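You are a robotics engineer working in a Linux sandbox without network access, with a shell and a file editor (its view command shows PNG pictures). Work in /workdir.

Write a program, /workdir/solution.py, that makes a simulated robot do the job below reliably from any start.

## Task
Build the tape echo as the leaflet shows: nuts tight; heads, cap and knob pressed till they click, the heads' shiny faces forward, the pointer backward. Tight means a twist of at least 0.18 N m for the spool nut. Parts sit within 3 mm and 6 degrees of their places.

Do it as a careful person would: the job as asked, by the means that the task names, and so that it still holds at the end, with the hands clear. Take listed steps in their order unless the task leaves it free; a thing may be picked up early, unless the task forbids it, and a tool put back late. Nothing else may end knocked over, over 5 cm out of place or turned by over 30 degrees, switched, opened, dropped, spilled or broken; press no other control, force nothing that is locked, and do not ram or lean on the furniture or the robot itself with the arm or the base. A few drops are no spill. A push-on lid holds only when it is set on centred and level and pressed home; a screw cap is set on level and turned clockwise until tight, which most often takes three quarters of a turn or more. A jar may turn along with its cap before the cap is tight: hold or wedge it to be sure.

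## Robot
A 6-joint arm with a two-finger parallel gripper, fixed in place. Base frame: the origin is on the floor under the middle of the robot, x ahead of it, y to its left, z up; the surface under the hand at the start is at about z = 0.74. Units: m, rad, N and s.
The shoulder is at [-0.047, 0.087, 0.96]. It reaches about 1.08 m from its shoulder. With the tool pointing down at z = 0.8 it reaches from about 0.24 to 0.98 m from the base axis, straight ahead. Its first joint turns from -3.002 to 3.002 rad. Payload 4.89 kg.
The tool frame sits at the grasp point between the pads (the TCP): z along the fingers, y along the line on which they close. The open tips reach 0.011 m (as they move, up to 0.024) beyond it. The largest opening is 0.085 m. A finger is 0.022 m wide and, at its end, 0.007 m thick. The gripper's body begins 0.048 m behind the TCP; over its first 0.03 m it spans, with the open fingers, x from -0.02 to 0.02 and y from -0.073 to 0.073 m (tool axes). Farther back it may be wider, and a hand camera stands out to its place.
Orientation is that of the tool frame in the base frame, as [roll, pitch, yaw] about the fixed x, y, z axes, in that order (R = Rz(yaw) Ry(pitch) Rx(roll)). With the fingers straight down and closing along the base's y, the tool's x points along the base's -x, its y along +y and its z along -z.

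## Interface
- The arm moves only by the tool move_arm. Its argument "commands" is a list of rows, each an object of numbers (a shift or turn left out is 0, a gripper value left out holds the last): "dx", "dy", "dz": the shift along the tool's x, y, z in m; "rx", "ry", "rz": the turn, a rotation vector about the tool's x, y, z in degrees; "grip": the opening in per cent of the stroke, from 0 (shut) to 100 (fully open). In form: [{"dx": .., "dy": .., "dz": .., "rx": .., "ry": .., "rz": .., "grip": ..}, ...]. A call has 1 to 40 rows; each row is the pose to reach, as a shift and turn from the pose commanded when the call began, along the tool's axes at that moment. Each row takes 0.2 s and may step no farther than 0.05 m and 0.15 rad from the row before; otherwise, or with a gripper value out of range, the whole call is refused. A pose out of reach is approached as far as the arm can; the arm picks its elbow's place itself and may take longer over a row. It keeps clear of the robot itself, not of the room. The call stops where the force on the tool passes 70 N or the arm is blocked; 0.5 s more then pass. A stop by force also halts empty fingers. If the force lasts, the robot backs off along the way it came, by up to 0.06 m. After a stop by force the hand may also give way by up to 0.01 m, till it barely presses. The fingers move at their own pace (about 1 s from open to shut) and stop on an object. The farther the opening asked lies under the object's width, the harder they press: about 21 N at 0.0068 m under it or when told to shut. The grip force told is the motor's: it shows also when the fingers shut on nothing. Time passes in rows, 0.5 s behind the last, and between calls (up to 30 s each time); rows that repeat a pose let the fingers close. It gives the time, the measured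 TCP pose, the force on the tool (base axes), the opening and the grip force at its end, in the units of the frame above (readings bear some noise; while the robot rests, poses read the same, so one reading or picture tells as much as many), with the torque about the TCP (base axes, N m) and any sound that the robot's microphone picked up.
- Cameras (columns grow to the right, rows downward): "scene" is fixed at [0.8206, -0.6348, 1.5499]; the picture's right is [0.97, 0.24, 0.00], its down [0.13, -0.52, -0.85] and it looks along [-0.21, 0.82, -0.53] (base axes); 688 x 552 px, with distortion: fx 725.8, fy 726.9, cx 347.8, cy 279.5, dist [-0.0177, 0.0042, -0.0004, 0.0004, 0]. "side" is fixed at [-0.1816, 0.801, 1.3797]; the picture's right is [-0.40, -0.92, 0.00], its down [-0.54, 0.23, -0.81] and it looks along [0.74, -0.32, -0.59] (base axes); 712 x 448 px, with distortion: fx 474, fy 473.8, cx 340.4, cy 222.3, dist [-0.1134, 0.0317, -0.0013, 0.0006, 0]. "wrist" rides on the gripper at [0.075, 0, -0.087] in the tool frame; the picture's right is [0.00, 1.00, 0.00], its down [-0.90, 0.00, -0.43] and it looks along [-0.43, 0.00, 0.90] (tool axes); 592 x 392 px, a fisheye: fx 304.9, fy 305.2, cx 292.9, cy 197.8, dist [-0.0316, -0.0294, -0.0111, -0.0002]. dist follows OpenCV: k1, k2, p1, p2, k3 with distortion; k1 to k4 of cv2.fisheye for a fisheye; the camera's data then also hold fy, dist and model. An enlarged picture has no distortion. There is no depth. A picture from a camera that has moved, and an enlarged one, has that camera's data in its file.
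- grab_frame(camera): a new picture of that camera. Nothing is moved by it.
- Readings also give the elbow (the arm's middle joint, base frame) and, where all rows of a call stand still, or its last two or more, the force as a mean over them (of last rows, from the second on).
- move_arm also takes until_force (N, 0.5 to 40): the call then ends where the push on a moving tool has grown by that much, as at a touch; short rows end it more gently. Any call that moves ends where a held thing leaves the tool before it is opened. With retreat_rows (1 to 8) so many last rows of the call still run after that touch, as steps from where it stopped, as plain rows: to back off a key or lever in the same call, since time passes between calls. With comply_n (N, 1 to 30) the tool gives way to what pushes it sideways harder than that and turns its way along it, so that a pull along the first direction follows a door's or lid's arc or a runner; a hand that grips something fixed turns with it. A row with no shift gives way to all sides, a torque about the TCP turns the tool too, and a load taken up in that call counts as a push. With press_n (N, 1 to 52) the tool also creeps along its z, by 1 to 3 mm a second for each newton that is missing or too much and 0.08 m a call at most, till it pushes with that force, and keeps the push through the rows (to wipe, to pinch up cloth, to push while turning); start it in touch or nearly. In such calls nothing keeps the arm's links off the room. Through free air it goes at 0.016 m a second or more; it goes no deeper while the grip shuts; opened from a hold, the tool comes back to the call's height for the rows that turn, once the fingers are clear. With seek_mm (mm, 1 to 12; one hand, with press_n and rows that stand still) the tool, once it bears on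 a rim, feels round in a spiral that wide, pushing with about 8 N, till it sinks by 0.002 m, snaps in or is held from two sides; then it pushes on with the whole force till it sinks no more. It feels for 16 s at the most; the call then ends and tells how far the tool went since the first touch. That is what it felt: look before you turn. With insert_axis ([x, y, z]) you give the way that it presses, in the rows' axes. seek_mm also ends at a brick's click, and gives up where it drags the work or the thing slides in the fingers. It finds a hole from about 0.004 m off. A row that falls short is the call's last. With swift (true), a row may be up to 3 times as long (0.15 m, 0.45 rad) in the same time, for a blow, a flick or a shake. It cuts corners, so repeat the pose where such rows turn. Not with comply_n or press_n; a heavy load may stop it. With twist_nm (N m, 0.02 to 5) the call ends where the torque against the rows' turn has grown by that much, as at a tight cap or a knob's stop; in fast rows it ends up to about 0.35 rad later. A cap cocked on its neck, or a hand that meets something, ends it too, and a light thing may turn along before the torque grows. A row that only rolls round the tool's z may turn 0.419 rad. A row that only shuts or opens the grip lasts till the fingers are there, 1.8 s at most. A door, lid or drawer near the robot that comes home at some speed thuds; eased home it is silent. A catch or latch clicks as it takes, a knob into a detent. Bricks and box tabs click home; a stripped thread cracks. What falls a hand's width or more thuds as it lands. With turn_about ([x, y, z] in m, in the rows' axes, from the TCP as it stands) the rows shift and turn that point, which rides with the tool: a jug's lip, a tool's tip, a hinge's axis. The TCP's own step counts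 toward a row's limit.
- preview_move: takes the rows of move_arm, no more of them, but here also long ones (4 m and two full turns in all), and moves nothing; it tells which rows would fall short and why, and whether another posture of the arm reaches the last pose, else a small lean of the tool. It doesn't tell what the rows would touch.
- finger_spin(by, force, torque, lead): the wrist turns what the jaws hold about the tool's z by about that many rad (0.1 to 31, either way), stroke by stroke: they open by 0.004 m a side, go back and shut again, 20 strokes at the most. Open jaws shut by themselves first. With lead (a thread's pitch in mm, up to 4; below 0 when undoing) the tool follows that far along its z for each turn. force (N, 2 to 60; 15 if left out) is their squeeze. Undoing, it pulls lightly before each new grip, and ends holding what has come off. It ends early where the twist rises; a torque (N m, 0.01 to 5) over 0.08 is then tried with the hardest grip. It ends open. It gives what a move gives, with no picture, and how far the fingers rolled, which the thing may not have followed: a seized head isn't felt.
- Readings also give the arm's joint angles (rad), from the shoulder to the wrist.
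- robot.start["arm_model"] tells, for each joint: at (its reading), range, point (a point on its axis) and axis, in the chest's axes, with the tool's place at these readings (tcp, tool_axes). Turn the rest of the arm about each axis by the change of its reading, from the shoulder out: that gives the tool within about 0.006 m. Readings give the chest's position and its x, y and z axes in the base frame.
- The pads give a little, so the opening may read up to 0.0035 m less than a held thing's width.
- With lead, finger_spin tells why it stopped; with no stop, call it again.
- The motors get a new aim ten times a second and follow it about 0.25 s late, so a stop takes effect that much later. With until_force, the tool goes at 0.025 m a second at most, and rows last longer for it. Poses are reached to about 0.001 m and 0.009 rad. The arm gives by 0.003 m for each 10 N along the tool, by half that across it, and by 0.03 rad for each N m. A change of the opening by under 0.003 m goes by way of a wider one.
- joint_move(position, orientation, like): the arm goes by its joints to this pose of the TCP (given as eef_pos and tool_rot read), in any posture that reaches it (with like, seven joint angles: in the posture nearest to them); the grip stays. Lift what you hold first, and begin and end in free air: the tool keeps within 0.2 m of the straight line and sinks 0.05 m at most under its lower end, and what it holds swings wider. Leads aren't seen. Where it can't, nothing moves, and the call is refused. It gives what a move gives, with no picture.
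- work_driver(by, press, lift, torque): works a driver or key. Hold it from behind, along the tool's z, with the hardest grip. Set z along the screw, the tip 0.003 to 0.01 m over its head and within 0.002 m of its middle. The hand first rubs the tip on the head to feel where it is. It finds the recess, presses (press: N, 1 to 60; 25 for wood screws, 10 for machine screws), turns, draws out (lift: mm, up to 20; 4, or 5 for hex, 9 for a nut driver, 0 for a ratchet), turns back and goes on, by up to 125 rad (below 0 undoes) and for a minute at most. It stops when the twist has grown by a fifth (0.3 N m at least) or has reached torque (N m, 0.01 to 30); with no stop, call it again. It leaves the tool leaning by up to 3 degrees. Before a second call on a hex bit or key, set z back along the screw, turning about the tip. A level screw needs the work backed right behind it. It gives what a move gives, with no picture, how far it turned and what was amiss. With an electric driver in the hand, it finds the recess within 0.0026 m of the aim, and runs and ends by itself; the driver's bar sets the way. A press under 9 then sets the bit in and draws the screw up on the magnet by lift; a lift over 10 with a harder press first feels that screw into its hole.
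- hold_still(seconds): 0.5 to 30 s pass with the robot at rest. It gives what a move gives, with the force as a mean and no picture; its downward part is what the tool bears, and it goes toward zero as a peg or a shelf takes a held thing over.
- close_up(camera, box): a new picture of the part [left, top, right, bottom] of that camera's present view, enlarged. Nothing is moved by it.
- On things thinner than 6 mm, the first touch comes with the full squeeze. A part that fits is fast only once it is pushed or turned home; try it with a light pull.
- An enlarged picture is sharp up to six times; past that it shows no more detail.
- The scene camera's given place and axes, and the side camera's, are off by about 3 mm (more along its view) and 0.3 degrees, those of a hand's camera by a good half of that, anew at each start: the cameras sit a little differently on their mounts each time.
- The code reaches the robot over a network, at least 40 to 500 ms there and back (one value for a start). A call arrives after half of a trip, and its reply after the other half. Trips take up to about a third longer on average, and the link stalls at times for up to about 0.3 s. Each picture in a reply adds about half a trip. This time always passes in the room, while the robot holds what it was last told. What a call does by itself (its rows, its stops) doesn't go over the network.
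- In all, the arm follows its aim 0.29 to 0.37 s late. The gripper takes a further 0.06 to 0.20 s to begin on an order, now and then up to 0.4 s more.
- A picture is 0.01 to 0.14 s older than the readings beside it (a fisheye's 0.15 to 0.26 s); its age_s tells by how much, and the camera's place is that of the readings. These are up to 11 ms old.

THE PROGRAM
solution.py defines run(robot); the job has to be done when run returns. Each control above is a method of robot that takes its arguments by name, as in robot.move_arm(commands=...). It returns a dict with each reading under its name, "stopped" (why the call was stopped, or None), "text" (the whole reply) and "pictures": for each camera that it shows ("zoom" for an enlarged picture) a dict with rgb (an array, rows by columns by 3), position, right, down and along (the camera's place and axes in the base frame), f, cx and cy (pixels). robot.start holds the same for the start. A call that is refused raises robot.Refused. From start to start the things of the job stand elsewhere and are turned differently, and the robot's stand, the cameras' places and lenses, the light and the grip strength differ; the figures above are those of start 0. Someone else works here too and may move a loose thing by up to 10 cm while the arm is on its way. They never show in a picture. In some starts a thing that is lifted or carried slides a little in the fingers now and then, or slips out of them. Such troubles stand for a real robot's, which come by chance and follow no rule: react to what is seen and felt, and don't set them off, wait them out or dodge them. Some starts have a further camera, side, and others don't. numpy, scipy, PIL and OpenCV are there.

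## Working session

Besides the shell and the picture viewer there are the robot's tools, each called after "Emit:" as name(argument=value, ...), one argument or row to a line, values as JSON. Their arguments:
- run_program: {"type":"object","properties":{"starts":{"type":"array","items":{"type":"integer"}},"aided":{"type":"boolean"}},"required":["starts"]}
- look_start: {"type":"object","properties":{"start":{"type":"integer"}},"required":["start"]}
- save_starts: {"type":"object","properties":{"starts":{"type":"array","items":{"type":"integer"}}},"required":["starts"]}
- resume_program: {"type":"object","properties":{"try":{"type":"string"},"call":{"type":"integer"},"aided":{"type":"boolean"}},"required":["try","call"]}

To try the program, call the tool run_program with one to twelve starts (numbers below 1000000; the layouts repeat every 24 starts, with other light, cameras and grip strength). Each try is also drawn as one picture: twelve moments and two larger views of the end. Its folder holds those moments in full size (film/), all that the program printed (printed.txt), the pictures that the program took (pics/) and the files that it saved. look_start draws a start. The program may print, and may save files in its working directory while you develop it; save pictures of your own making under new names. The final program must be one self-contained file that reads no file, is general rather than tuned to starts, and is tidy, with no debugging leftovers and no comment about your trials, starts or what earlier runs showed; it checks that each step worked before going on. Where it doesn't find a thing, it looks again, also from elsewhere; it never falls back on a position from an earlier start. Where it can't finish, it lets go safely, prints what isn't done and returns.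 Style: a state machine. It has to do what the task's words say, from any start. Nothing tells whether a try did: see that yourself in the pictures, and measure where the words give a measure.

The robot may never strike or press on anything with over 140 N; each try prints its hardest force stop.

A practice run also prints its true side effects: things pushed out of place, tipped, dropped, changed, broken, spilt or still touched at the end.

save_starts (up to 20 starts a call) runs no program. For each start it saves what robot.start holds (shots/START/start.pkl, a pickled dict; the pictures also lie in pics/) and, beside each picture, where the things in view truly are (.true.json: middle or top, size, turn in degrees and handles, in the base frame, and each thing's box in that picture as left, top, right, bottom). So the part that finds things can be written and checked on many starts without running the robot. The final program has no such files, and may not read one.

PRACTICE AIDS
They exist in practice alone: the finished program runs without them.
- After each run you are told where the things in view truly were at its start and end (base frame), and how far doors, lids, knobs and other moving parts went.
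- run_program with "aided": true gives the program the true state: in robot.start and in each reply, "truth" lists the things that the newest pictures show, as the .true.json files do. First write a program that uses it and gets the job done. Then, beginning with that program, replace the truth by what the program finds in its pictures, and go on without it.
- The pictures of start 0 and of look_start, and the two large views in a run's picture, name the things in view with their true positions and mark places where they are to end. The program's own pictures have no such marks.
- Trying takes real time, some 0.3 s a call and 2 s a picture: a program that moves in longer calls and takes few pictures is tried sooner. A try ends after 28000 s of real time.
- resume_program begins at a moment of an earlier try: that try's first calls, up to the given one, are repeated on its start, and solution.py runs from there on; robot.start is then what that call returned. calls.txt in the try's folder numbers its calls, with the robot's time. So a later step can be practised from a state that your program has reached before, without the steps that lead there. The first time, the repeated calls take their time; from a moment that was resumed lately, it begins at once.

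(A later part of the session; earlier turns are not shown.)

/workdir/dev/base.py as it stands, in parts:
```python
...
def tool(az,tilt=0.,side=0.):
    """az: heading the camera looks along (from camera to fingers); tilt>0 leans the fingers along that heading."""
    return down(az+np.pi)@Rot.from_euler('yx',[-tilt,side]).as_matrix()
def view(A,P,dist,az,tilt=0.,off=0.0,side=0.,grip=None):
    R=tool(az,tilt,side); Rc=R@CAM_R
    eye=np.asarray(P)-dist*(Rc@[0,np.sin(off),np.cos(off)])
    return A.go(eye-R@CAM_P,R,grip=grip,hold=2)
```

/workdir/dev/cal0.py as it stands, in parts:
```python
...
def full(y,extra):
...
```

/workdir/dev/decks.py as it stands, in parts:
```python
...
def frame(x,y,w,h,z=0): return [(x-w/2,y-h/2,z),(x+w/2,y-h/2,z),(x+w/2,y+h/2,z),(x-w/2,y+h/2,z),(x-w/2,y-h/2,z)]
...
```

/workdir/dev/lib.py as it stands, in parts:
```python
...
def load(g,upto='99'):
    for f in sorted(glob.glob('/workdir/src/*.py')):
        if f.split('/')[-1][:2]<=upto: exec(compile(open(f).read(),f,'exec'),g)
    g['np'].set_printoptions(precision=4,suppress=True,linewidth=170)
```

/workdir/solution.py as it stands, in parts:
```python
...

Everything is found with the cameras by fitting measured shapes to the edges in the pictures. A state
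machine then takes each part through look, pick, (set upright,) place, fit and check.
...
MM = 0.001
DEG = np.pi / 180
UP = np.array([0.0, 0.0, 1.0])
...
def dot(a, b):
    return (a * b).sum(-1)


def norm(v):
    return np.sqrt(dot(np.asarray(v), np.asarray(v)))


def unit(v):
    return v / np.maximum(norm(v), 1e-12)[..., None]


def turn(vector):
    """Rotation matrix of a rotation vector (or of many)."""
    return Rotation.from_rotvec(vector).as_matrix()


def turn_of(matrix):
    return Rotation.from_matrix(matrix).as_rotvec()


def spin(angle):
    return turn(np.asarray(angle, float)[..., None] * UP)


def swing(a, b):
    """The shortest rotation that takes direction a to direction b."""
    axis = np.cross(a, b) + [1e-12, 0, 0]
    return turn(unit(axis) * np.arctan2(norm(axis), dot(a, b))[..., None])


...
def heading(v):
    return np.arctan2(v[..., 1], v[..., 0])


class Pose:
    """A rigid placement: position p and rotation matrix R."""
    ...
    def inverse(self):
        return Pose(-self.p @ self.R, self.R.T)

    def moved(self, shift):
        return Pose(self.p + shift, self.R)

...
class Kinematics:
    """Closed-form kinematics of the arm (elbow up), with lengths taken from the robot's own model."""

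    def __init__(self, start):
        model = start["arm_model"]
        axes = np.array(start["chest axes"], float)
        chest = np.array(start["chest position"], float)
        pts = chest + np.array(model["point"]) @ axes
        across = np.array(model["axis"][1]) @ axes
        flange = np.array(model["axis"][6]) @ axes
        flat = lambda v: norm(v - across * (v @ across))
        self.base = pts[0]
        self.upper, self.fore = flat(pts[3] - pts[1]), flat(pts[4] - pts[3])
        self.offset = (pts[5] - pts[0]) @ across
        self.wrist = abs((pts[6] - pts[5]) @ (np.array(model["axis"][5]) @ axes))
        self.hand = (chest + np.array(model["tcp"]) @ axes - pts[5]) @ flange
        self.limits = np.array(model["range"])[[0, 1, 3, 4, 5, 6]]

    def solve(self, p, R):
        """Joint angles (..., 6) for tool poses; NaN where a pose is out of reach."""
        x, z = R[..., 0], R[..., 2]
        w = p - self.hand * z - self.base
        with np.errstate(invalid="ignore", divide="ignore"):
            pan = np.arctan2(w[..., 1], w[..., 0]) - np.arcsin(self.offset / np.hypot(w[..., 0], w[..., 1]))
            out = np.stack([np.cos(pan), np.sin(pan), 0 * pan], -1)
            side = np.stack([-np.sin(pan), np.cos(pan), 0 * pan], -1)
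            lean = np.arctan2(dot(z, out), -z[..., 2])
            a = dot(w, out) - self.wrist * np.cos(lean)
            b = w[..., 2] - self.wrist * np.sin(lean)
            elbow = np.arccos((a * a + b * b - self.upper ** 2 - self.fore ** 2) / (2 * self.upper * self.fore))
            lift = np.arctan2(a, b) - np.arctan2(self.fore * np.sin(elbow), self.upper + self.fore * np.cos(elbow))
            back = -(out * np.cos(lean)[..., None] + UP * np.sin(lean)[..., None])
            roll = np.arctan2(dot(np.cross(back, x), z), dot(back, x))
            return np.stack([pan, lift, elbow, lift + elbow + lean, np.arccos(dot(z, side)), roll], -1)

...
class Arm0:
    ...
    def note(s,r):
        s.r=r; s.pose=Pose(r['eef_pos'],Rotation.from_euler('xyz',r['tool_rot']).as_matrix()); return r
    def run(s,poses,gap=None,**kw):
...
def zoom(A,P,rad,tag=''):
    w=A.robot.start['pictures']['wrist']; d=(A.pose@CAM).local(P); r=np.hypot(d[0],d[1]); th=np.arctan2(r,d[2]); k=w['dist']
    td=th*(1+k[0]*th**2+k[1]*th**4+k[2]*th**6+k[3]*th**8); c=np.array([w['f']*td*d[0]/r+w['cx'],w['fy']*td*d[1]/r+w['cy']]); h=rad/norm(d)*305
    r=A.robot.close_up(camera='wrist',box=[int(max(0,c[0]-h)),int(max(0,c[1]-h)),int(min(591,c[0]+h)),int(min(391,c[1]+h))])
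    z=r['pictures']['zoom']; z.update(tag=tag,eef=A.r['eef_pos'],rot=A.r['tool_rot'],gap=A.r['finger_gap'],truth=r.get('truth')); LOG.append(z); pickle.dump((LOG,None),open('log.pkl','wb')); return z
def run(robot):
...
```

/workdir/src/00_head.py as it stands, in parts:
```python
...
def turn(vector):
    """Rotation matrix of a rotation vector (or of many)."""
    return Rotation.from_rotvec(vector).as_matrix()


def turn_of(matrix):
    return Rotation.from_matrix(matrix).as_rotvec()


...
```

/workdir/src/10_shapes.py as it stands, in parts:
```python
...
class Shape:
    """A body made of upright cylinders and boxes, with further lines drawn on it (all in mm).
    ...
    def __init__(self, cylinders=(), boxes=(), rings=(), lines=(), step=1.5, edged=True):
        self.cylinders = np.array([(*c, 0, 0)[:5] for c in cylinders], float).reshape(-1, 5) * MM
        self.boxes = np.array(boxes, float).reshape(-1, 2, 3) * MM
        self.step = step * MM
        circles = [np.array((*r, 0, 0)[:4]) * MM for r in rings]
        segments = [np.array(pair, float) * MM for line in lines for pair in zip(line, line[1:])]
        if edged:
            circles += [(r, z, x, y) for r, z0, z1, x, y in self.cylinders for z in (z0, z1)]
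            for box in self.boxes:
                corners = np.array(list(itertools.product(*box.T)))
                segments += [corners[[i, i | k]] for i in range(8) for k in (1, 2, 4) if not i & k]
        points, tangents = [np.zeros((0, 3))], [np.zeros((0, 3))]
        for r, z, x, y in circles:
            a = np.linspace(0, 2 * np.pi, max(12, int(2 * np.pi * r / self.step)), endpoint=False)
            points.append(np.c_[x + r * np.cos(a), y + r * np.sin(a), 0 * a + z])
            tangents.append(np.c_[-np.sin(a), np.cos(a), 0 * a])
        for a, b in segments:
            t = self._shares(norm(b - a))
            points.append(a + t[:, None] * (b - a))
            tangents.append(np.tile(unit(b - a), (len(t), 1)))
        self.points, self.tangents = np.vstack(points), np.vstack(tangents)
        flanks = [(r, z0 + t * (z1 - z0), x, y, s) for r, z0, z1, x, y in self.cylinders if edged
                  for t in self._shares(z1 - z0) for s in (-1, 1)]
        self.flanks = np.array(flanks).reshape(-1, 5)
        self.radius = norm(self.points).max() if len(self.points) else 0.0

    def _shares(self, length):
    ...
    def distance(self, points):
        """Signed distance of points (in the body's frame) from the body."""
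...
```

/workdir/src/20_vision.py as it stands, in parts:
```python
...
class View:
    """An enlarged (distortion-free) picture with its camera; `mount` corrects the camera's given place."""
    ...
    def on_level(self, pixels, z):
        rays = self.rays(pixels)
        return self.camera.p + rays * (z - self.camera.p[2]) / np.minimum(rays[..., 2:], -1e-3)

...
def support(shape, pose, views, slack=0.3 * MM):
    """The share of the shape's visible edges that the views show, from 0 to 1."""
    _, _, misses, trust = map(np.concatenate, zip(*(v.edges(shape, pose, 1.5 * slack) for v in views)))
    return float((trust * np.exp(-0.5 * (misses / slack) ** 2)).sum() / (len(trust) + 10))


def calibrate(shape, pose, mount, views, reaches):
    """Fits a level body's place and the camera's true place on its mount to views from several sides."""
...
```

View /workdir/pics/a.png

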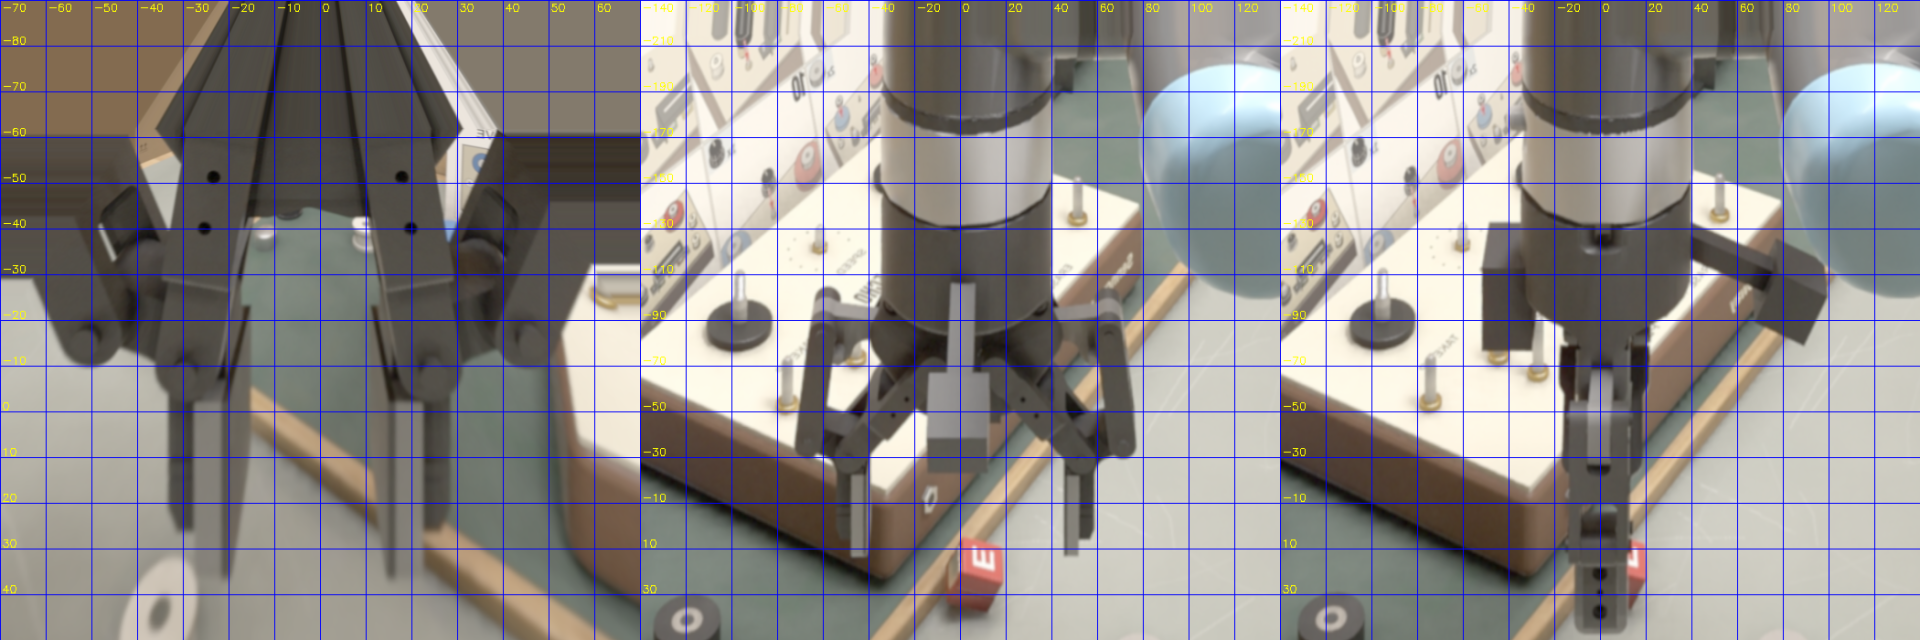

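```bash
cd /workdir; cat > src/30_bench.py <<'EOF'


# ---------------------------------------------------------------- the work place
# All in mm in the deck's frame: origin in the middle of its top plate, x to the right, y backward, z up.

TABLE_Z, BOARD_Z = -62, -50
PLATE_HEIGHT = 0.74 - TABLE_Z * MM
HEAD_X = (-48, -18, 12)
GUIDE_POSTS = ((-98, -64), (-112, -12), (112, -12))
CAPSTAN, PINCH_POST, SPINDLES, SHAFT = (66, -22), (66, -47), ((-78, 46), (78, 46)), (0, 50)


def rectangle(x, y, width, depth, z=0):
    return [(x + i * width / 2, y + k * depth / 2, z) for i, k in ((-1, -1), (1, -1), (1, 1), (-1, 1), (-1, -1))]


DECK_MARKS = Shape(lines=[rectangle(0, 0, 264, 174)] + [rectangle(x, -50, 22, 26) for x in HEAD_X], step=3)
POSTS = Shape([(3, 0, 26, *at) for at in (*GUIDE_POSTS, CAPSTAN)] + [(3, 0, 31, *PINCH_POST), (3, 0, 12, *SHAFT)]
              + [(5.6, 0, 3.7, *at) for at in (*GUIDE_POSTS, CAPSTAN, PINCH_POST)]
              + [(17, 0, 5, *at) for at in SPINDLES] + [(4, 0, 32, *at) for at in SPINDLES]
              + [(3, 0, 13.5, x, -50) for x in (-71, 35)]
              + [(1.75, 0, 8.3, x, y) for x in HEAD_X for y in (-55, -45)], step=3)
BENCH = Shape(boxes=[((-135, -90, BOARD_Z), (135, 90, 0)), ((-370, -105, TABLE_Z), (370, 105, BOARD_Z)),
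                     ((-600, -370, -120), (600, 225, TABLE_Z))], step=6)
ROOM = Shape([(25, TABLE_Z, 1200, x, 170) for x in (-590, 590)],
             [((-1500, 225, -100), (1500, 500, 1200)), ((-1200, -300, -100), (-610, 225, 1200))], edged=False)
LEAFLET = Shape(boxes=[((-212, 0, 0), (212, 120, 310))], edged=False)
LEAFLET_FOOT = Pose(np.array([0, 119, TABLE_Z]) * MM, turn([-12 * DEG, 0, 0]))


def find_deck(view):
    """The deck's pose by its row of red, yellow and green squares, or None."""
    red, green, blue = np.moveaxis(view.tone - np.median(view.tone, (0, 1)) * 0, -1, 0)
    spots = []
    for mask in (red - green > 0.5, (green - blue > 0.5) & (np.abs(red - green - 0.15) < 0.25),
                 (green - red > 0.2) & (green - blue > 0.1)):
        _, _, stats, middles = cv2.connectedComponentsWithStats(mask.astype(np.uint8))
        spots.append(view.on_level(middles[1:][stats[1:, cv2.CC_STAT_AREA] > 10], PLATE_HEIGHT))
    best, deck = 0.3, None
    for left, right in itertools.product(spots[0], spots[2]):
        middle = (left + right) / 2
        if abs(norm(right - left) - 60 * MM) < 12 * MM and (norm(spots[1] - middle) < 10 * MM).any():
            R = spin(heading(right - left))
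            pose = fit(DECK_MARKS, Pose(middle - R @ [HEAD_X[1] * MM, -50 * MM, 0], R), [view],
                       np.array([12, 10, 8, 6, 4, 3, 2, 2]) * MM, np.array([0, 0, 1, 1e3, 1e3, 0]))
            score = support(DECK_MARKS, pose, [view], 1.2 * MM)
            if score > best:
                best, deck = score, Pose(pose.p, spin(heading(pose.R[:, 0])))
    return deck
EOF
cat > src/50_arm.py <<'EOF'


# ---------------------------------------------------------------- the arm and its hand

FULL_OPENING = 0.085
CAMERA = Pose([0.075, 0, -0.087], turn([0, -25.43 * DEG, 0]) @ spin(90 * DEG))
GIVE = np.array([0.15, 0.15, 0.3]) * MM

# The hand as balls (x, y, z, radius) in mm: the body from the TCP, a finger from its pad's face and tip.
BODY_BALLS = [(0, 0, -85, 40), (0, -35, -85, 22), (0, 35, -85, 22), (0, 0, -125, 45), (0, 0, -165, 45),
              (0, 0, -205, 50), (85, 0, -98, 25), (58, 0, -115, 16),
              *((-46, y, z, 20) for y in (-8, 8) for z in (-88, -110))]
FINGER_BALLS = [*((x, y, z, 1) for x in (-10, -3.5, 3.5, 10) for y in (1, 6.5) for z in (-1, -8)),
                *((x, 1, z, 1) for x in (-10, 10) for z in (-16, -26, -36)),
                *((x, 9, z, 6) for x in (-3, 3) for z in (-10, -19, -28)),
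                *((x, y, z, 11) for x in (-8, 8) for y, z in ((11, -44), (21, -52)))]


def tip_depth(gap):
    """How far the finger tips reach beyond the TCP at an opening."""
    return np.sqrt(0.0572 ** 2 - (gap / 2 - 0.0055) ** 2) - 0.0332


def hand_balls(gap, padding=0.0):
    """The hand's balls in the tool's frame; `padding` makes the fingers wider and thicker, not longer."""
    finger = np.array(FINGER_BALLS, float) * MM
    finger[:, 0] += padding * np.sign(finger[:, 0])
    finger[:, 1] += padding * (finger[:, 1] > 2 * MM)
    finger += [0, gap / 2, tip_depth(gap), 0]
    knuckle = np.array([0, gap / 2 + 0.025, tip_depth(gap) - 0.051, 0.012])
    lever = np.array([0, 0.061, -0.063 - 0.28 * gap, 0.014])
    finger = np.vstack([finger, [knuckle + share * (lever - knuckle) for share in (0.35, 0.7, 1)]])
    return np.vstack([finger, finger * (1, -1, 1, 1), np.array(BODY_BALLS) * MM + [0, 0, 0, padding]])


def finger_shape(gap):
    """What the fingers hide from the hand's camera."""
    y, z = gap / 2 / MM, tip_depth(gap) / MM
    blocks = [(11.6, -0.2, 16, -40, 0.8), (21, -3, 45, -90, -35)]
    return Shape(boxes=[((-x, min(s * (y + a), s * (y + b)), z + c), (x, max(s * (y + a), s * (y + b)), z + d))
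                        for x, a, b, c, d in blocks for s in (-1, 1)], edged=False)


def attitude(yaw, pitch):
    """Tool axes with the camera towards `yaw` and the fingers pitched away from the camera's side."""
    yaw, pitch = np.broadcast_arrays(yaw, pitch)
    return spin(yaw) @ turn(pitch[..., None] * [0, 1.0, 0]) @ np.diag([1.0, -1, -1])


def straight(start, end, step=0.04):
    """Poses on the straight way to the end, the end included."""
    twist = turn_of(start.R.T @ end.R)
    count = int(max(norm(end.p - start.p) / step, norm(twist) / 0.14)) + 1
    return [Pose(start.p + (end.p - start.p) * t, start.R @ turn(twist * t))
            for t in np.arange(1, count + 1) / count]


class Kinematics:
    """Closed-form kinematics of the arm (elbow up), with lengths taken from the robot's own model."""

    def __init__(self, start):
        model = start["arm_model"]
        chest = Pose(start["chest position"], np.transpose(start["chest axes"]))
        points, axes = chest(model["point"]), np.array(model["axis"]) @ chest.R.T
        self.base = points[0]
        self.upper = norm(np.cross(points[3] - points[1], axes[1]))
        self.fore = norm(np.cross(points[4] - points[3], axes[1]))
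        self.offset = (points[5] - points[0]) @ axes[1]
        self.wrist = abs((points[6] - points[5]) @ axes[5])
        self.hand = (chest(model["tcp"]) - points[5]) @ axes[6]
        self.limits = np.array(model["range"])[[0, 1, 3, 4, 5, 6]]

    def solve(self, p, R):
        """Joint angles (..., 6) for tool poses; NaN where a pose is out of reach."""
        x, z = R[..., 0], R[..., 2]
        w = p - self.hand * z - self.base
        with np.errstate(invalid="ignore", divide="ignore"):
            pan = heading(w) - np.arcsin(self.offset / norm(w[..., :2]))
            out = np.stack([np.cos(pan), np.sin(pan), 0 * pan], -1)
            lean = np.arctan2(dot(z, out), -z[..., 2])
            a = dot(w, out) - self.wrist * np.cos(lean)
            b = w[..., 2] - self.wrist * np.sin(lean)
            elbow = np.arccos((a * a + b * b - self.upper ** 2 - self.fore ** 2) / (2 * self.upper * self.fore))
            lift = np.arctan2(a, b) - np.arctan2(self.fore * np.sin(elbow), self.upper + self.fore * np.cos(elbow))
            back = -(out * np.cos(lean)[..., None] + UP * np.sin(lean)[..., None])
            sway = np.arccos(dot(z, np.cross(UP, out)))
            roll = np.arctan2(dot(np.cross(back, x), z), dot(back, x))
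        return np.stack([pan, lift, elbow, lift + elbow + lean, sway, roll], -1)

    def allows(self, q, bend=0.16):
        """Tells which joint angles keep off the joints' ends, the stretched elbow and the folded wrist."""
        return (((q > self.limits[:, 0] + 0.06) & (q < self.limits[:, 1] - 0.06)).all(-1) & (q[..., 2] > bend)
                & (q[..., 2] < 2.5) & (q[..., 3] < 3.0) & (np.abs(q[..., 4] - np.pi / 2) < 1.1))

    def chain(self, q):
        """Tool position, tool axes and points along the forearm and wrist for joint angles (..., 6)."""
        pan, lift, elbow, pitch, sway, roll = (q[..., i, None] for i in range(6))
        out = np.concatenate([np.cos(pan), np.sin(pan), 0 * pan], -1)
        side = np.cross(UP, out)
        lean = pitch - lift - elbow
        back = -(out * np.cos(lean) + UP * np.sin(lean))
        z = (out * np.sin(lean) - UP * np.cos(lean)) * np.sin(sway) + side * np.cos(sway)
        x = back * np.cos(roll) + np.cross(z, back) * np.sin(roll)
        forearm = self.fore * (out * np.sin(lift + elbow) + UP * np.cos(lift + elbow))
        first = self.base + self.upper * (out * np.sin(lift) + UP * np.cos(lift)) + forearm
        second = first + self.offset * side
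        last = second - self.wrist * back
        links = [first - share * forearm for share in (0, 0.25, 0.5)] + [(first + second) / 2, second, last]
        return last + self.hand * z, np.stack([x, np.cross(z, x), z], -1), np.stack(links, -2)

    def sweep(self, start, end):
        """Poses on the way by the joints to the end, the end included."""
        a, b = self.solve(start.p, start.R), self.solve(end.p, end.R)
        p, R, _ = self.chain(np.linspace(a, b, 201))
        effort = np.maximum(norm(np.diff(p, axis=0)) / 0.045, norm(turn_of(R[1:] @ R[:-1].swapaxes(1, 2))) / 0.14)
        effort = np.r_[0, np.cumsum(effort + 1e-9)]
        shares = np.interp(np.linspace(0, effort[-1], int(effort[-1]) + 2), effort, np.linspace(0, 1, 201))
        p, R, _ = self.chain(a + shares[1:, None] * (b - a))
        return [Pose(*pose) for pose in zip(p, R)]


class Arm:
    """The robot's controls, with moves given as tool poses in the base frame."""

    def __init__(self, robot):
        self.robot = robot
        self.kinematics = Kinematics(robot.start)
        self.lens = robot.start["pictures"]["wrist"]
        self.heard = ""
        self._read(robot.start)
        self.aim, self.opening = self.pose, self.gap

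    def _read(self, reply):
        self.pose = Pose(reply["eef_pos"], Rotation.from_euler("xyz", reply["tool_rot"]).as_matrix())
        self.force = np.array(reply.get("mean force", reply["ft_force"]), float)
        self.torque = np.array(reply["torque"], float)
        self.gap, self.squeeze, self.stopped = reply["finger_gap"], reply["gripper_force"], reply["stopped"]
        self.heard += str(reply.get("heard") or "")

    def joints(self):
        return self.kinematics.solve(self.aim.p, self.aim.R)

    def follow(self, poses, opening=None, **options):
        """Runs through the poses and tells whether nothing stopped the tool."""
        if opening is not None:
            self.opening = float(np.clip(opening, 0, FULL_OPENING))
        for first in range(0, len(poses), 40):
            rows, back = [], self.aim.inverse()
            for self.aim in poses[first:first + 40]:
                step = back @ self.aim
                values = [*step.p, *turn_of(step.R) / DEG, 100 * self.opening / FULL_OPENING]
                rows.append(dict(zip(("dx", "dy", "dz", "rx", "ry", "rz", "grip"), map(float, values))))
            self._read(self.robot.move_arm(commands=rows, **options))
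            loaded = norm(self.force) > 3
            unloaded = self.pose.moved(-loaded * self.pose.R @ (GIVE * (self.force @ self.pose.R)))
            if norm(turn_of(self.aim.R.T @ self.pose.R)) > (0.05 if loaded else 0.012):
                self.aim = Pose(self.aim.p, self.pose.R)
            if self.stopped or "press_n" in options or norm(unloaded.p - self.aim.p) > 3 * MM:
                self.aim = Pose(unloaded.p, self.aim.R)
            if self.stopped:
                return False
        return True

    def move(self, goal, step=0.04, opening=None, **options):
        return self.follow(straight(self.aim, goal, step), opening, **options)

    def grip(self, opening):
        self.follow([self.aim], opening)

    def settle(self, goal, slack):
        """Corrects the tool's place until it lies within the slack (for each base axis) of the goal."""
        for _ in range(3):
            miss = goal.p - self.pose.p
            if (np.abs(miss) <= slack).all():
                break
            self.aim = goal.moved(-0.8 * miss)
            self.move(goal)

    def close_up(self, point, radius):
        """An enlarged picture from the hand's camera of what lies within a radius of a point."""
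        middle = (self.pose @ CAMERA).local(point)
        rim = middle + radius * np.array([(1, 0, 0), (0, 1, 0), (-1, 0, 0), (0, -1, 0)]) @ swing(UP, unit(middle)).T
        angle = np.arctan2(norm(rim[:, :2]), rim[:, 2])
        angle *= np.polyval([*self.lens["dist"][::-1], 1], angle ** 2)
        pixels = (self.lens["cx"], self.lens["cy"]) + self.lens["f"] * angle[:, None] * unit(rim[:, :2])
        size = np.array(self.lens["rgb"].shape[1::-1]) - 1
        low = np.clip(pixels.min(0), 0, size - 40)
        box = [int(value) for value in (*low, *np.clip(pixels.max(0), low + 40, size))]
        return self.robot.close_up(camera="wrist", box=box)["pictures"]["zoom"]
EOF
cat > src/60_world.py <<'EOF'


# ---------------------------------------------------------------- room to move

FAR = 0.03
SIGHT = turn([0, -9 * DEG, 0]) @ UP


class World:
    """The deck's place and the things on the bench; finds ways for the arm that touch none of them."""

    def __init__(self, kinematics, deck):
        self.kinematics = kinematics
        self.deck = deck
        self.loose, self.fitted = [], []

    def at(self, x, y, z):
        """A point given in mm in the deck's frame."""
        return self.deck(np.array([x, y, z]) * MM)

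    def fixtures(self):
        return [(BENCH, self.deck), (POSTS, self.deck), (LEAFLET, self.deck @ LEAFLET_FOOT), (ROOM, self.deck)]

    def bodies(self, without=None):
        return self.fixtures() + [(part.kind.shape, part.pose) for part in self.loose + self.fitted
                                  if part is not without]

    def room(self, centres, radii, without=None):
        """The least gap between balls (..., balls, 3) and the things around, up to FAR."""
        radii = np.broadcast_to(radii, centres.shape[:-1])
        gaps = np.full(radii.shape, FAR)
        for shape, pose in self.bodies(without):
            low, high = shape.bounds
            local = pose.local(centres)
            near = np.maximum(low - local, local - high).max(-1) < radii + FAR
            gaps[near] = np.minimum(gaps[near], shape.distance(local[near]) - radii[near])
        return gaps.min(-1)

    def clearance(self, p, R, balls, without=None):
        """The room left by the arm and the hand's balls at many tool poses; -1 where out of reach."""
        q = self.kinematics.solve(p, R)
        reached = self.kinematics.allows(q)
        result = np.full(len(p), -1.0)
        centres = p[reached, None] + balls[:, :3] @ R[reached].swapaxes(1, 2)
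        result[reached] = np.minimum(self.room(centres, balls[:, 3], without),
                                     self.room(self.kinematics.chain(q[reached])[2], 0.07))
        return result

    def raised(self, pose, height, inward):
        """The pose lifted to a height over the plate and drawn towards the robot until it is in reach."""
        home = unit((self.kinematics.base - pose.p) * (1, 1, 0))
        up = UP * max(0.0, self.deck.p[2] + height - pose.p[2])
        for pull in np.arange(inward, 0.4, 0.015):
            if self.kinematics.allows(self.kinematics.solve(pose.p + up + pull * home, pose.R), 0.22):
                return pose.moved(up + pull * home)
        return pose

    def route(self, start, goal, balls, without=None):
        """Poses that lead clear of everything from the start to the goal, or None."""
        for height, inward in ((-1, 0), (0.07, 0), (0.1, 0), (0.14, 0), (0.14, 0.06), (0.2, 0.12), (0.25, 0.25)):
            first, second = self.raised(start, height, inward), self.raised(goal, height, inward)
            if not np.isfinite([self.kinematics.solve(end.p, end.R) for end in (first, second)]).all():
                continue
            way = self.kinematics.sweep(first, second)
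            if norm(first.p - start.p) > MM:
                way = straight(start, first, 0.03) + [first] + way
            if norm(second.p - goal.p) > MM:
                way = way + [second] + straight(second, goal, 0.03)
            fine = [start] + [pose for a, b in zip([start] + way, way) for pose in straight(a, b, 0.012)]
            p, R = np.array([pose.p for pose in fine]), np.array([pose.R for pose in fine])
            room = self.clearance(p, R, balls, without)
            wanted = np.minimum(room[0] + 0.25 * norm(p - p[0]), room[-1] + 0.25 * norm(p - p[-1]))
            if room[-1] > 0 and (room >= np.minimum(wanted, 0.014) - MM).all():
                return way
        return None

    def viewpoints(self, point, distance, side, q, balls):
        """Tool poses from which the hand's camera sees a point from about that side, the best first."""
        R = attitude(*np.meshgrid(np.arange(0, 360, 15) * DEG, np.array([-9, 5, 18, 32, 45]) * DEG)).reshape(-1, 3, 3)
        eyes = point - distance * R @ SIGHT
        p = eyes - R @ CAMERA.p
        good = self.clearance(p, R, balls) > 0.02
        for shape, pose in self.fixtures()[::2]:
            good &= ~shape.blocks(pose.local(point + 0 * eyes + 0.01 * UP), pose.local(eyes))
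        cost = 5 * norm(unit(eyes - point) - unit(side)) + 0.4 * np.abs(self.kinematics.solve(p, R) - q).max(-1)
        return [Pose(p[i], R[i]) for i in np.argsort(cost) if good[i]]
EOF
python3 - <<'EOF'
import re
s=open('/workdir/src/10_shapes.py').read()
s=s.replace("""        self.radius = norm(self.points).max() if len(self.points) else 0.0
""","""        corners = np.vstack([self.points, *self.boxes, *([(x - r, y - r, z0), (x + r, y + r, z1)]
                                                         for r, z0, z1, x, y in self.cylinders)])
        self.bounds = corners.min(0), corners.max(0)
        self.middle = (self.bounds[0] + self.bounds[1]) / 2
        self.radius = norm((self.points if len(self.points) else corners) - self.middle).max()
""")
open('/workdir/src/10_shapes.py','w').write(s)
s=open('/workdir/src/30_bench.py').read()
s=s.replace("view.tone - np.median(view.tone, (0, 1)) * 0","view.tone")
open('/workdir/src/30_bench.py','w').write(s)
EOF
cat > /tmp/t.py <<'EOF'
import pickle,time
def run(robot):
    arm=Arm(robot); mount=Pose(); rec=dict(pics=[],truth0=None); t0=time.time(); rng=np.random.default_rng(0)
    def keep(pic,tag,**kw):
        rec['pics'].append(dict(pic,rgb=cv2.imencode('.png',pic['rgb'])[1],tag=tag,tool=(arm.pose.p,arm.pose.R),gap=arm.gap,**kw)); return View(pic,mount)
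    h,w=robot.start['pictures']['scene']['rgb'].shape[:2]
    r=robot.close_up(camera='scene',box=[0,0,w-1,h-1])
    deck=find_deck(keep(r['pictures']['zoom'],'scene')); world=World(arm.kinematics,deck)
    def look(point,dist,radius,side,tag,**kw):
        balls=hand_balls(arm.gap)
        for goal in world.viewpoints(point,dist,world.deck.R@np.array(side,float),arm.joints(),balls)[:6]:
            way=world.route(arm.aim,goal,balls)
            if way:
                if not arm.follow(way): print('STOP',arm.stopped)
                return keep(arm.close_up(point,radius),tag,point=point,**kw)
        print('no view',tag)
    views=[look(world.at(-10,-10,0),0.36,0.16,(0,-.3,1),'deck')]
    d=find_deck(views[0]); print('first',d is not None and (deck.local(d.p)*1000).round(1)); world.deck=d or deck
    for at,dist,rad,side in (((-40,-30,0),.27,.11,(-.7,0,1)),((-40,-55,0),.17,.06,(-.4,-.4,1)),((-18,-50,0),.25,.10,(0,-1,1)),((0,-55,0),.17,.06,(.5,-.2,1)),((20,-30,0),.3,.13,(.5,.1,1))):
        views.append(look(world.at(*at),dist,rad,side,'deck'))
    world.deck,mount=calibrate(DECK_MARKS,world.deck,mount,views,np.array([5,4,3,2,1.2,.8,.6,.5])*MM)
    print((mount.p*1000).round(1),(turn_of(mount.R)*1000).round(1),world.deck.p.round(4),[round(support(DECK_MARKS,world.deck,[v]),2) for v in views])
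    rec.update(deck=(world.deck.p,world.deck.R),mount=(mount.p,mount.R))
    for x,y in ((210,-40),(220,110),(390,120),(390,-40),(340,-190),(170,-190),(0,-180),(-170,-190),(-340,-190),(-370,-40),(-370,120),(-220,110),(-210,-40)):
        look(world.at(x,y,BOARD_Z),0.36,0.135,(0,0,1),'survey')
    T={}
    for cam in ['wrist','scene']+(['side'] if 'side' in robot.start['pictures'] else []):
        for t in robot.grab_frame(camera=cam)['truth']+robot.start['truth']:
            if 'deck' not in t['name']: T.setdefault((t['name'],tuple(np.round(t['centre'],2))),t)
    T=sorted(T.values(),key=lambda t:world.deck.local(t['centre'])[0]); rec['truth0']=T
    for t in T:
        a=rng.uniform(-np.pi,0)
        for k in range(1 if t['tilt']<10 else 3):
            s=.55 if k==0 else .9
            look(np.array(t['centre']),0.19,max(t['size'])/2+0.02,(s*np.cos(a+2.1*k),s*np.sin(a+2.1*k),1),'close',truth=t)
    pickle.dump(rec,open('log.pkl','wb')); print(len(T),round(time.time()-t0))
EOF
cat src/[0-6]*.py /tmp/t.py > solution.py
cat > /tmp/m.py <<'EOF'
import pickle,time
exec(open('/workdir/solution.py').read())
print(CAMERA.R.round(3))
D=pickle.load(open('/workdir/dev/decks.pkl','rb'))
for s in (0,4,7,11,14,20,23):
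    d=pickle.load(open(f'/workdir/shots/{s}/start.pkl','rb'))
    class Rb: start=d
    arm=Arm(Rb); world=World(arm.kinematics,Pose(D[s][0],spin(D[s][1]))); balls=hand_balls(.085); out=[];t=time.time()
    if s==0: print(arm.kinematics.limits,arm.joints(),vars(arm.kinematics))
    for at,dist,side in [((-10,-10,0),0.36,(0,-.3,1)),((-40,-30,0),.27,(-.7,0,1)),((-40,-55,0),.17,(-.4,-.4,1)),((-18,-50,0),.25,(0,-1,1)),((0,-55,0),.17,(.5,-.2,1)),((20,-30,0),.3,(.5,.1,1))]+[((x,y,-50),.36,(0,0,1)) for x,y in ((210,-40),(220,110),(390,120),(390,-40),(340,-190),(170,-190),(0,-180),(-170,-190),(-340,-190),(-370,-40),(-370,120),(-220,110),(-210,-40))]:
        P=world.at(*at)
        for k,goal in enumerate(world.viewpoints(P,dist,world.deck.R@np.array(side,float),arm.joints(),balls)[:6]):
            way=world.route(arm.aim,goal,balls)
            if way: arm.aim=goal; out.append((k,len(way),round(np.degrees(np.arccos(unit((goal@CAMERA).p-P)@unit(world.deck.R@np.array(side,float))))))); break
        else: out.append(None)
    print(s,out,round(time.time()-t,1))
EOF
python3 /tmp/m.py
```

```text
[[ 0.    -0.903 -0.429]
 [ 1.     0.     0.   ]
 [ 0.    -0.429  0.903]]
[[-2.96706  2.96706]
 [-1.65806  1.95477]
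 [ 0.03491  2.86234]
 [-1.15192  4.76475]
 [-2.96706  2.96706]
 [-3.05433  3.05433]] [ 0.88470922 -0.2051255   2.06137562  1.85670845  1.5704206   0.88411666] {'base': array([ 6.000e-02, -1.000e-04,  9.599e-01]), 'upper': np.float64(0.42502055394665), 'fore': np.float64(0.3919492053764454), 'offset': np.float64(0.13397817), 'wrist': np.float64(0.09999843999999997), 'hand': np.float64(0.24208593999999997), 'limits': array([[-2.96706,  2.96706],
       [-1.65806,  1.95477],
       [ 0.03491,  2.86234],
       [-1.15192,  4.76475],
       [-2.96706,  2.96706],
       [-3.05433,  3.05433]])}Traceback (most recent call last):
  File "/tmp/m.py", line 12, in <module>
    for k,goal in enumerate(world.viewpoints(P,dist,world.deck.R@np.array(side,float),arm.joints(),balls)[:6]):
                            ~~~~~~~~~~~~~~~~^^^^^^^^^^^^^^^^^^^^^^^^^^^^^^^^^^^^^^^^^^^^^^^^^^^^^^^^^^^^^
  File "<string>", line 622, in viewpoints
  File "<string>", line 401, in attitude
  File "<string>", line 44, in spin
  File "<string>", line 36, in turn
  File "scipy/spatial/transform/_rotation.pyx", line 1280, in scipy.spatial.transform._rotation.Rotation.from_rotvec
ValueError: Expected `rot_vec` to have shape (3,) or (N, 3), got (5, 24, 3)
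```

```bash
cd /workdir; python3 - <<'EOF'
s=open('/workdir/src/00_head.py').read()
s=s.replace("""    return Rotation.from_rotvec(vector).as_matrix()
""","""    vector = np.asarray(vector, float)
    return Rotation.from_rotvec(vector.reshape(-1, 3)).as_matrix().reshape(vector.shape + (3,))
""").replace("""    return Rotation.from_matrix(matrix).as_rotvec()
""","""    return Rotation.from_matrix(matrix.reshape(-1, 3, 3)).as_rotvec().reshape(matrix.shape[:-1])
""")
open('/workdir/src/00_head.py','w').write(s)
s=open('/workdir/src/60_world.py').read()
s=s.replace("""        R = attitude(*np.meshgrid(np.arange(0, 360, 15) * DEG, np.array([-9, 5, 18, 32, 45]) * DEG)).reshape(-1, 3, 3)
""","""        pitches = np.array([-23, -9, 5, 18, 32, 45]) * DEG
        R = attitude(np.arange(0, 360, 15)[:, None] * DEG, pitches).reshape(-1, 3, 3)
""")
open('/workdir/src/60_world.py','w').write(s)
EOF
cat src/[0-6]*.py /tmp/t.py > solution.py; python3 /tmp/m.py | tail -7
```

```text
0 [(0, 10, 3), (0, 12, 6), (0, 6, 2), (0, 6, 4), (0, 8, 4), (0, 6, 2), (0, 4, 0), (0, 4, 0), (0, 5, 0), (0, 6, 0), (0, 4, 0), (0, 4, 0), (0, 4, 0), (0, 4, 0), (0, 4, 0), (0, 4, 0), (0, 6, 0), (0, 4, 0), (0, 4, 0)] 0.4
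4 [(0, 12, 3), (0, 12, 6), (0, 6, 2), (0, 6, 4), (0, 8, 4), (0, 6, 2), (0, 4, 0), (0, 4, 0), (0, 3, 14), (0, 4, 0), (0, 4, 0), (0, 4, 0), (0, 4, 0), (0, 4, 0), (0, 4, 0), (0, 4, 0), (0, 6, 0), (0, 4, 0), (0, 4, 0)] 0.6
7 [(0, 10, 3), (0, 12, 6), (0, 6, 2), (0, 6, 4), (0, 8, 4), (0, 6, 2), (0, 6, 0), (0, 5, 14), (0, 18, 41), (0, 17, 14), (0, 4, 0), (0, 4, 0), (0, 4, 0), (0, 4, 0), (0, 4, 0), (0, 4, 0), (0, 4, 0), (0, 4, 0), (0, 4, 0)] 0.6
11 [(0, 12, 3), (0, 12, 6), (0, 6, 2), (0, 6, 4), (0, 8, 4), (0, 6, 2), (0, 4, 0), (0, 4, 0), (0, 4, 0), (0, 4, 0), (0, 4, 0), (0, 4, 0), (0, 4, 0), (0, 4, 0), (0, 4, 0), (0, 4, 0), (0, 4, 0), (0, 3, 0), (0, 4, 0)] 0.7
14 [(0, 15, 3), (0, 12, 6), (0, 6, 2), (0, 6, 4), (0, 8, 4), (0, 6, 2), (0, 4, 0), (0, 3, 14), (0, 38, 14), (0, 3, 0), (0, 4, 0), (0, 4, 0), (0, 4, 0), (0, 4, 0), (0, 4, 0), (0, 4, 0), (0, 4, 0), (0, 4, 0), (0, 4, 0)] 0.6
20 [(0, 7, 3), (0, 12, 6), (0, 6, 2), (0, 6, 4), (0, 8, 4), (0, 6, 2), (0, 4, 0), (0, 4, 0), (0, 3, 14), (0, 4, 0), (0, 4, 0), (0, 4, 0), (0, 5, 0), (0, 4, 0), (0, 4, 0), (0, 4, 0), (0, 4, 0), (0, 3, 0), (0, 4, 0)] 0.6
23 [(0, 8, 3), (0, 12, 6), (0, 6, 2), (0, 6, 4), (0, 8, 4), (0, 6, 2), (0, 4, 0), (0, 3, 14), (0, 38, 14), (0, 3, 0), (0, 4, 0), (0, 4, 0), (0, 4, 0), (0, 4, 0), (0, 4, 0), (0, 4, 0), (0, 4, 0), (0, 4, 0), (0, 4, 0)] 0.6
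```

Emit:
run_program(
  starts=[0,14,20,2],
  aided=true,
)

```text
start 0: the program crashed; ended at 4 s after 2 calls; force stops 0; side effects: none; picture: runs/013_start0/film.png
truly, at the start (base frame, m): head cover middle [0.418, 0.792, 0.761], turned 128.0 degrees; guide roller middle [0.898, 0.355, 0.76], turned 162.0 degrees; guide roller middle [0.816, 0.348, 0.76], turned -138.0 degrees; guide roller middle [0.663, 0.212, 0.748], turned -50.0 degrees; capstan sleeve middle [0.809, 0.173, 0.749], turned -30.0 degrees; pinch roller middle [0.733, 0.338, 0.76], turned -165.0 degrees; full spool middle [0.269, 0.676, 0.755], turned -151.0 degrees; empty spool middle [0.781, 0.414, 0.758], turned -45.0 degrees; erase head middle [0.593, 0.346, 0.756], turned 100.0 degrees; record head middle [0.504, 0.73, 0.762], turned 126.0 degrees; play head middle [0.499, 0.824, 0.75], turned -133.0 degrees; roller cap middle [0.837, 0.265, 0.759], turned 133.0 degrees; spool nut middle [0.535, 0.786, 0.746], turned -25.0 degrees; spool nut middle [0.528, 0.284, 0.746], turned -64.0 degrees; speed knob middle [0.878, 0.293, 0.761], turned 48.0 degrees
truly, at the end (base frame, m): head cover middle [0.418, 0.792, 0.761], turned 128.0 degrees; guide roller middle [0.898, 0.355, 0.76], turned 162.0 degrees; guide roller middle [0.816, 0.348, 0.76], turned -138.0 degrees; guide roller middle [0.663, 0.212, 0.748], turned -50.0 degrees; capstan sleeve middle [0.809, 0.173, 0.749], turned -30.0 degrees; pinch roller middle [0.733, 0.338, 0.76], turned -165.0 degrees; full spool middle [0.269, 0.676, 0.755], turned -151.0 degrees; empty spool middle [0.781, 0.414, 0.758], turned -45.0 degrees; erase head middle [0.593, 0.346, 0.756], turned 100.0 degrees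; record head middle [0.504, 0.73, 0.762], turned 126.0 degrees; play head middle [0.499, 0.824, 0.75], turned -133.0 degrees; roller cap middle [0.837, 0.265, 0.759], turned 133.0 degrees; spool nut middle [0.535, 0.786, 0.746], turned -25.0 degrees; spool nut middle [0.528, 0.284, 0.746], turned -64.0 degrees; speed knob middle [0.878, 0.293, 0.761], turned 48.0 degrees; sliding door middle [0.793, 0.678, 1.041], slid to 0.97 (shut 0.0, open 0.97)
truly, parts that move: sliding door slides from 0 (shut) to 970 (open) mm: 970 at the start, 970 to 970 on the way, 970 at the end
Traceback (most recent call last):
  File "solution.py", line 648, in run
    views=[look(world.at(-10,-10,0),0.36,0.16,(0,-.3,1),'deck')]
           ~~~~^^^^^^^^^^^^^^^^^^^^^^^^^^^^^^^^^^^^^^^^^^^^^^^^
  File "solution.py", line 645, in look
    if not arm.follow(way): print('STOP',arm.stopped)
           ~~~~~~~~~~^^^^^
  File "solution.py", line 510, in follow
    unloaded = self.pose.moved(-loaded * self.pose.R @ (GIVE * (self.force @ self.pose.R)))
                               ^^^^^^^
TypeError: The numpy boolean negative, the `-` operator, is not supported, use the `~` operator or the logical_not function instead.

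start 14: the program crashed; ended at 1 s after 2 calls; force stops 0; side effects: none; picture: runs/013_start14/film.png
truly, at the start (base frame, m): head cover middle [0.448, 0.629, 0.761], turned 60.0 degrees; guide roller middle [0.639, 0.371, 0.748], turned 87.0 degrees; guide roller middle [1.007, 0.147, 0.748], turned 166.0 degrees; guide roller middle [0.837, 0.231, 0.76], turned -74.0 degrees; capstan sleeve middle [1.078, 0.229, 0.749], turned -148.0 degrees; pinch roller middle [0.958, 0.066, 0.748], turned -81.0 degrees; full spool middle [0.622, 0.574, 0.758], turned 160.0 degrees; empty spool middle [0.899, 0.313, 0.758], turned -24.0 degrees; erase head middle [0.625, 0.757, 0.75], turned -38.0 degrees; record head middle [0.623, 0.326, 0.75], turned 31.0 degrees; play head middle [0.554, 0.61, 0.762], turned 2.0 degrees; roller cap middle [0.731, 0.259, 0.747], turned -76.0 degrees; spool nut middle [0.554, 0.718, 0.758], turned -19.0 degrees; spool nut middle [0.931, 0.136, 0.758], turned -106.0 degrees; speed knob middle [0.844, 0.171, 0.755], turned 47.0 degrees
truly, at the end (base frame, m): head cover middle [0.448, 0.629, 0.761], turned 60.0 degrees; guide roller middle [0.639, 0.371, 0.748], turned 87.0 degrees; guide roller middle [1.007, 0.147, 0.748], turned 166.0 degrees; guide roller middle [0.837, 0.231, 0.76], turned -74.0 degrees; capstan sleeve middle [1.078, 0.229, 0.749], turned -148.0 degrees; pinch roller middle [0.958, 0.066, 0.748], turned -81.0 degrees; full spool middle [0.622, 0.574, 0.758], turned 160.0 degrees; empty spool middle [0.899, 0.313, 0.758], turned -24.0 degrees; erase head middle [0.625, 0.757, 0.75], turned -38.0 degrees; record head middle [0.623, 0.326, 0.75], turned 31.0 degrees; play head middle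 [0.554, 0.61, 0.762], turned 2.0 degrees; roller cap middle [0.731, 0.259, 0.747], turned -76.0 degrees; spool nut middle [0.554, 0.718, 0.758], turned -19.0 degrees; spool nut middle [0.931, 0.136, 0.758], turned -106.0 degrees; speed knob middle [0.844, 0.171, 0.755], turned 47.0 degrees
Traceback (most recent call last):
  File "solution.py", line 648, in run
    views=[look(world.at(-10,-10,0),0.36,0.16,(0,-.3,1),'deck')]
           ~~~~^^^^^^^^^^^^^^^^^^^^^^^^^^^^^^^^^^^^^^^^^^^^^^^^
  File "solution.py", line 645, in look
    if not arm.follow(way): print('STOP',arm.stopped)
           ~~~~~~~~~~^^^^^
  File "solution.py", line 508, in follow
    self._read(self.robot.move_arm(commands=rows, **options))
               ~~~~~~~~~~~~~~~~~~~^^^^^^^^^^^^^^^^^^^^^^^^^^
Refused: 100.47058823529412 is not a number from 0 to 100

start 20: the program crashed; ended at 0 s after 2 calls; force stops 0; side effects: none; picture: runs/013_start20/film.png
truly, at the start (base frame, m): head cover middle [0.78, 0.15, 0.766], turned -90.0 degrees; guide roller middle [0.923, -0.469, 0.75], turned 87.0 degrees; guide roller middle [0.774, -0.37, 0.76], turned -8.0 degrees; guide roller middle [0.69, -0.417, 0.76], turned -81.0 degrees; capstan sleeve middle [0.641, -0.388, 0.749], turned 79.0 degrees; pinch roller middle [0.814, -0.521, 0.748], turned 49.0 degrees; full spool middle [0.953, 0.17, 0.746], turned 59.0 degrees; empty spool middle [0.872, -0.403, 0.758], turned 96.0 degrees; erase head middle [0.652, -0.191, 0.75], turned -136.0 degrees; record head middle [0.652, -0.108, 0.751], turned -91.0 degrees; play head middle [0.704, 0.186, 0.762], turned -49.0 degrees; roller cap middle [0.789, -0.457, 0.759], turned -133.0 degrees; spool nut middle [0.591, -0.132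, 0.746], turned 31.0 degrees; spool nut middle [0.589, -0.533, 0.746], turned 47.0 degrees; speed knob middle [0.652, -0.344, 0.749], turned -98.0 degrees; tape echo deck middle [0.785, -0.12, 0.793], turned -90.0 degrees
truly, at the end (base frame, m): head cover middle [0.78, 0.15, 0.766], turned -90.0 degrees; guide roller middle [0.923, -0.469, 0.75], turned 87.0 degrees; guide roller middle [0.774, -0.37, 0.76], turned -8.0 degrees; guide roller middle [0.69, -0.417, 0.76], turned -81.0 degrees; capstan sleeve middle [0.641, -0.388, 0.749], turned 79.0 degrees; pinch roller middle [0.814, -0.521, 0.748], turned 49.0 degrees; full spool middle [0.953, 0.17, 0.746], turned 59.0 degrees; empty spool middle [0.872, -0.403, 0.758], turned 96.0 degrees; erase head middle [0.652, -0.191, 0.75], turned -136.0 degrees; record head middle [0.652, -0.108, 0.751], turned -91.0 degrees; play head middle [0.704, 0.186, 0.762], turned -49.0 degrees; roller cap middle [0.789, -0.457, 0.759], turned -133.0 degrees; spool nut middle [0.591, -0.132, 0.746], turned 31.0 degrees; spool nut middle [0.589, -0.533, 0.746], turned 47.0 degrees; speed knob middle [0.652, -0.344, 0.749], turned -98.0 degrees; tape echo deck middle [0.785, -0.12, 0.793], turned -90.0 degrees
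Traceback (most recent call last):
  File "solution.py", line 648, in run
    views=[look(world.at(-10,-10,0),0.36,0.16,(0,-.3,1),'deck')]
           ~~~~^^^^^^^^^^^^^^^^^^^^^^^^^^^^^^^^^^^^^^^^^^^^^^^^
  File "solution.py", line 645, in look
    if not arm.follow(way): print('STOP',arm.stopped)
           ~~~~~~~~~~^^^^^
  File "solution.py", line 508, in follow
    self._read(self.robot.move_arm(commands=rows, **options))
               ~~~~~~~~~~~~~~~~~~~^^^^^^^^^^^^^^^^^^^^^^^^^^
Refused: 100.11764705882352 is not a number from 0 to 100

start 2: the program crashed; ended at 2 s after 2 calls; force stops 0; side effects: none; picture: runs/013_start2/film.png
truly, at the start (base frame, m): head cover middle [0.503, 0.779, 0.761], turned 81.0 degrees; guide roller middle [0.958, 0.317, 0.748], turned -58.0 degrees; guide roller middle [0.851, 0.134, 0.748], turned 4.0 degrees; guide roller middle [0.85, 0.188, 0.76], turned -40.0 degrees; capstan sleeve middle [0.72, 0.212, 0.748], turned -47.0 degrees; pinch roller middle [0.942, 0.195, 0.748], turned 56.0 degrees; full spool middle [0.548, 0.647, 0.758], turned -45.0 degrees; empty spool middle [0.823, 0.3, 0.758], turned -44.0 degrees; erase head middle [0.387, 0.654, 0.762], turned -143.0 degrees; record head middle [0.561, 0.363, 0.75], turned 93.0 degrees; play head middle [0.52, 0.588, 0.762], turned 99.0 degrees; roller cap middle [0.53, 0.407, 0.747], turned -16.0 degrees; spool nut middle [0.268, 0.487, 0.746], turned 23.0 degrees; spool nut middle [0.743, 0.141, 0.746], turned 82.0 degrees; speed knob middle [0.973, 0.25, 0.753], turned -145.0 degrees
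truly, at the end (base frame, m): head cover middle [0.503, 0.779, 0.761], turned 81.0 degrees; guide roller middle [0.958, 0.317, 0.748], turned -58.0 degrees; guide roller middle [0.851, 0.134, 0.748], turned 4.0 degrees; guide roller middle [0.85, 0.188, 0.76], turned -40.0 degrees; capstan sleeve middle [0.72, 0.212, 0.748], turned -47.0 degrees; pinch roller middle [0.942, 0.195, 0.748], turned 56.0 degrees; full spool middle [0.548, 0.647, 0.758], turned -45.0 degrees; empty spool middle [0.823, 0.3, 0.758], turned -44.0 degrees; erase head middle [0.387, 0.654, 0.762], turned -143.0 degrees; record head middle [0.561, 0.363, 0.75], turned 93.0 degrees; play head middle [0.52, 0.588, 0.762], turned 99.0 degrees; roller cap middle [0.53, 0.407, 0.747], turned -16.0 degrees; spool nut middle [0.268, 0.487, 0.746], turned 23.0 degrees; spool nut middle [0.743, 0.141, 0.746], turned 82.0 degrees; speed knob middle [0.973, 0.25, 0.753], turned -145.0 degrees
Traceback (most recent call last):
  File "solution.py", line 648, in run
    views=[look(world.at(-10,-10,0),0.36,0.16,(0,-.3,1),'deck')]
           ~~~~^^^^^^^^^^^^^^^^^^^^^^^^^^^^^^^^^^^^^^^^^^^^^^^^
  File "solution.py", line 645, in look
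    if not arm.follow(way): print('STOP',arm.stopped)
           ~~~~~~~~~~^^^^^
  File "solution.py", line 508, in follow
    self._read(self.robot.move_arm(commands=rows, **options))
               ~~~~~~~~~~~~~~~~~~~^^^^^^^^^^^^^^^^^^^^^^^^^^
Refused: 100.23529411764704 is not a number from 0 to 100
```

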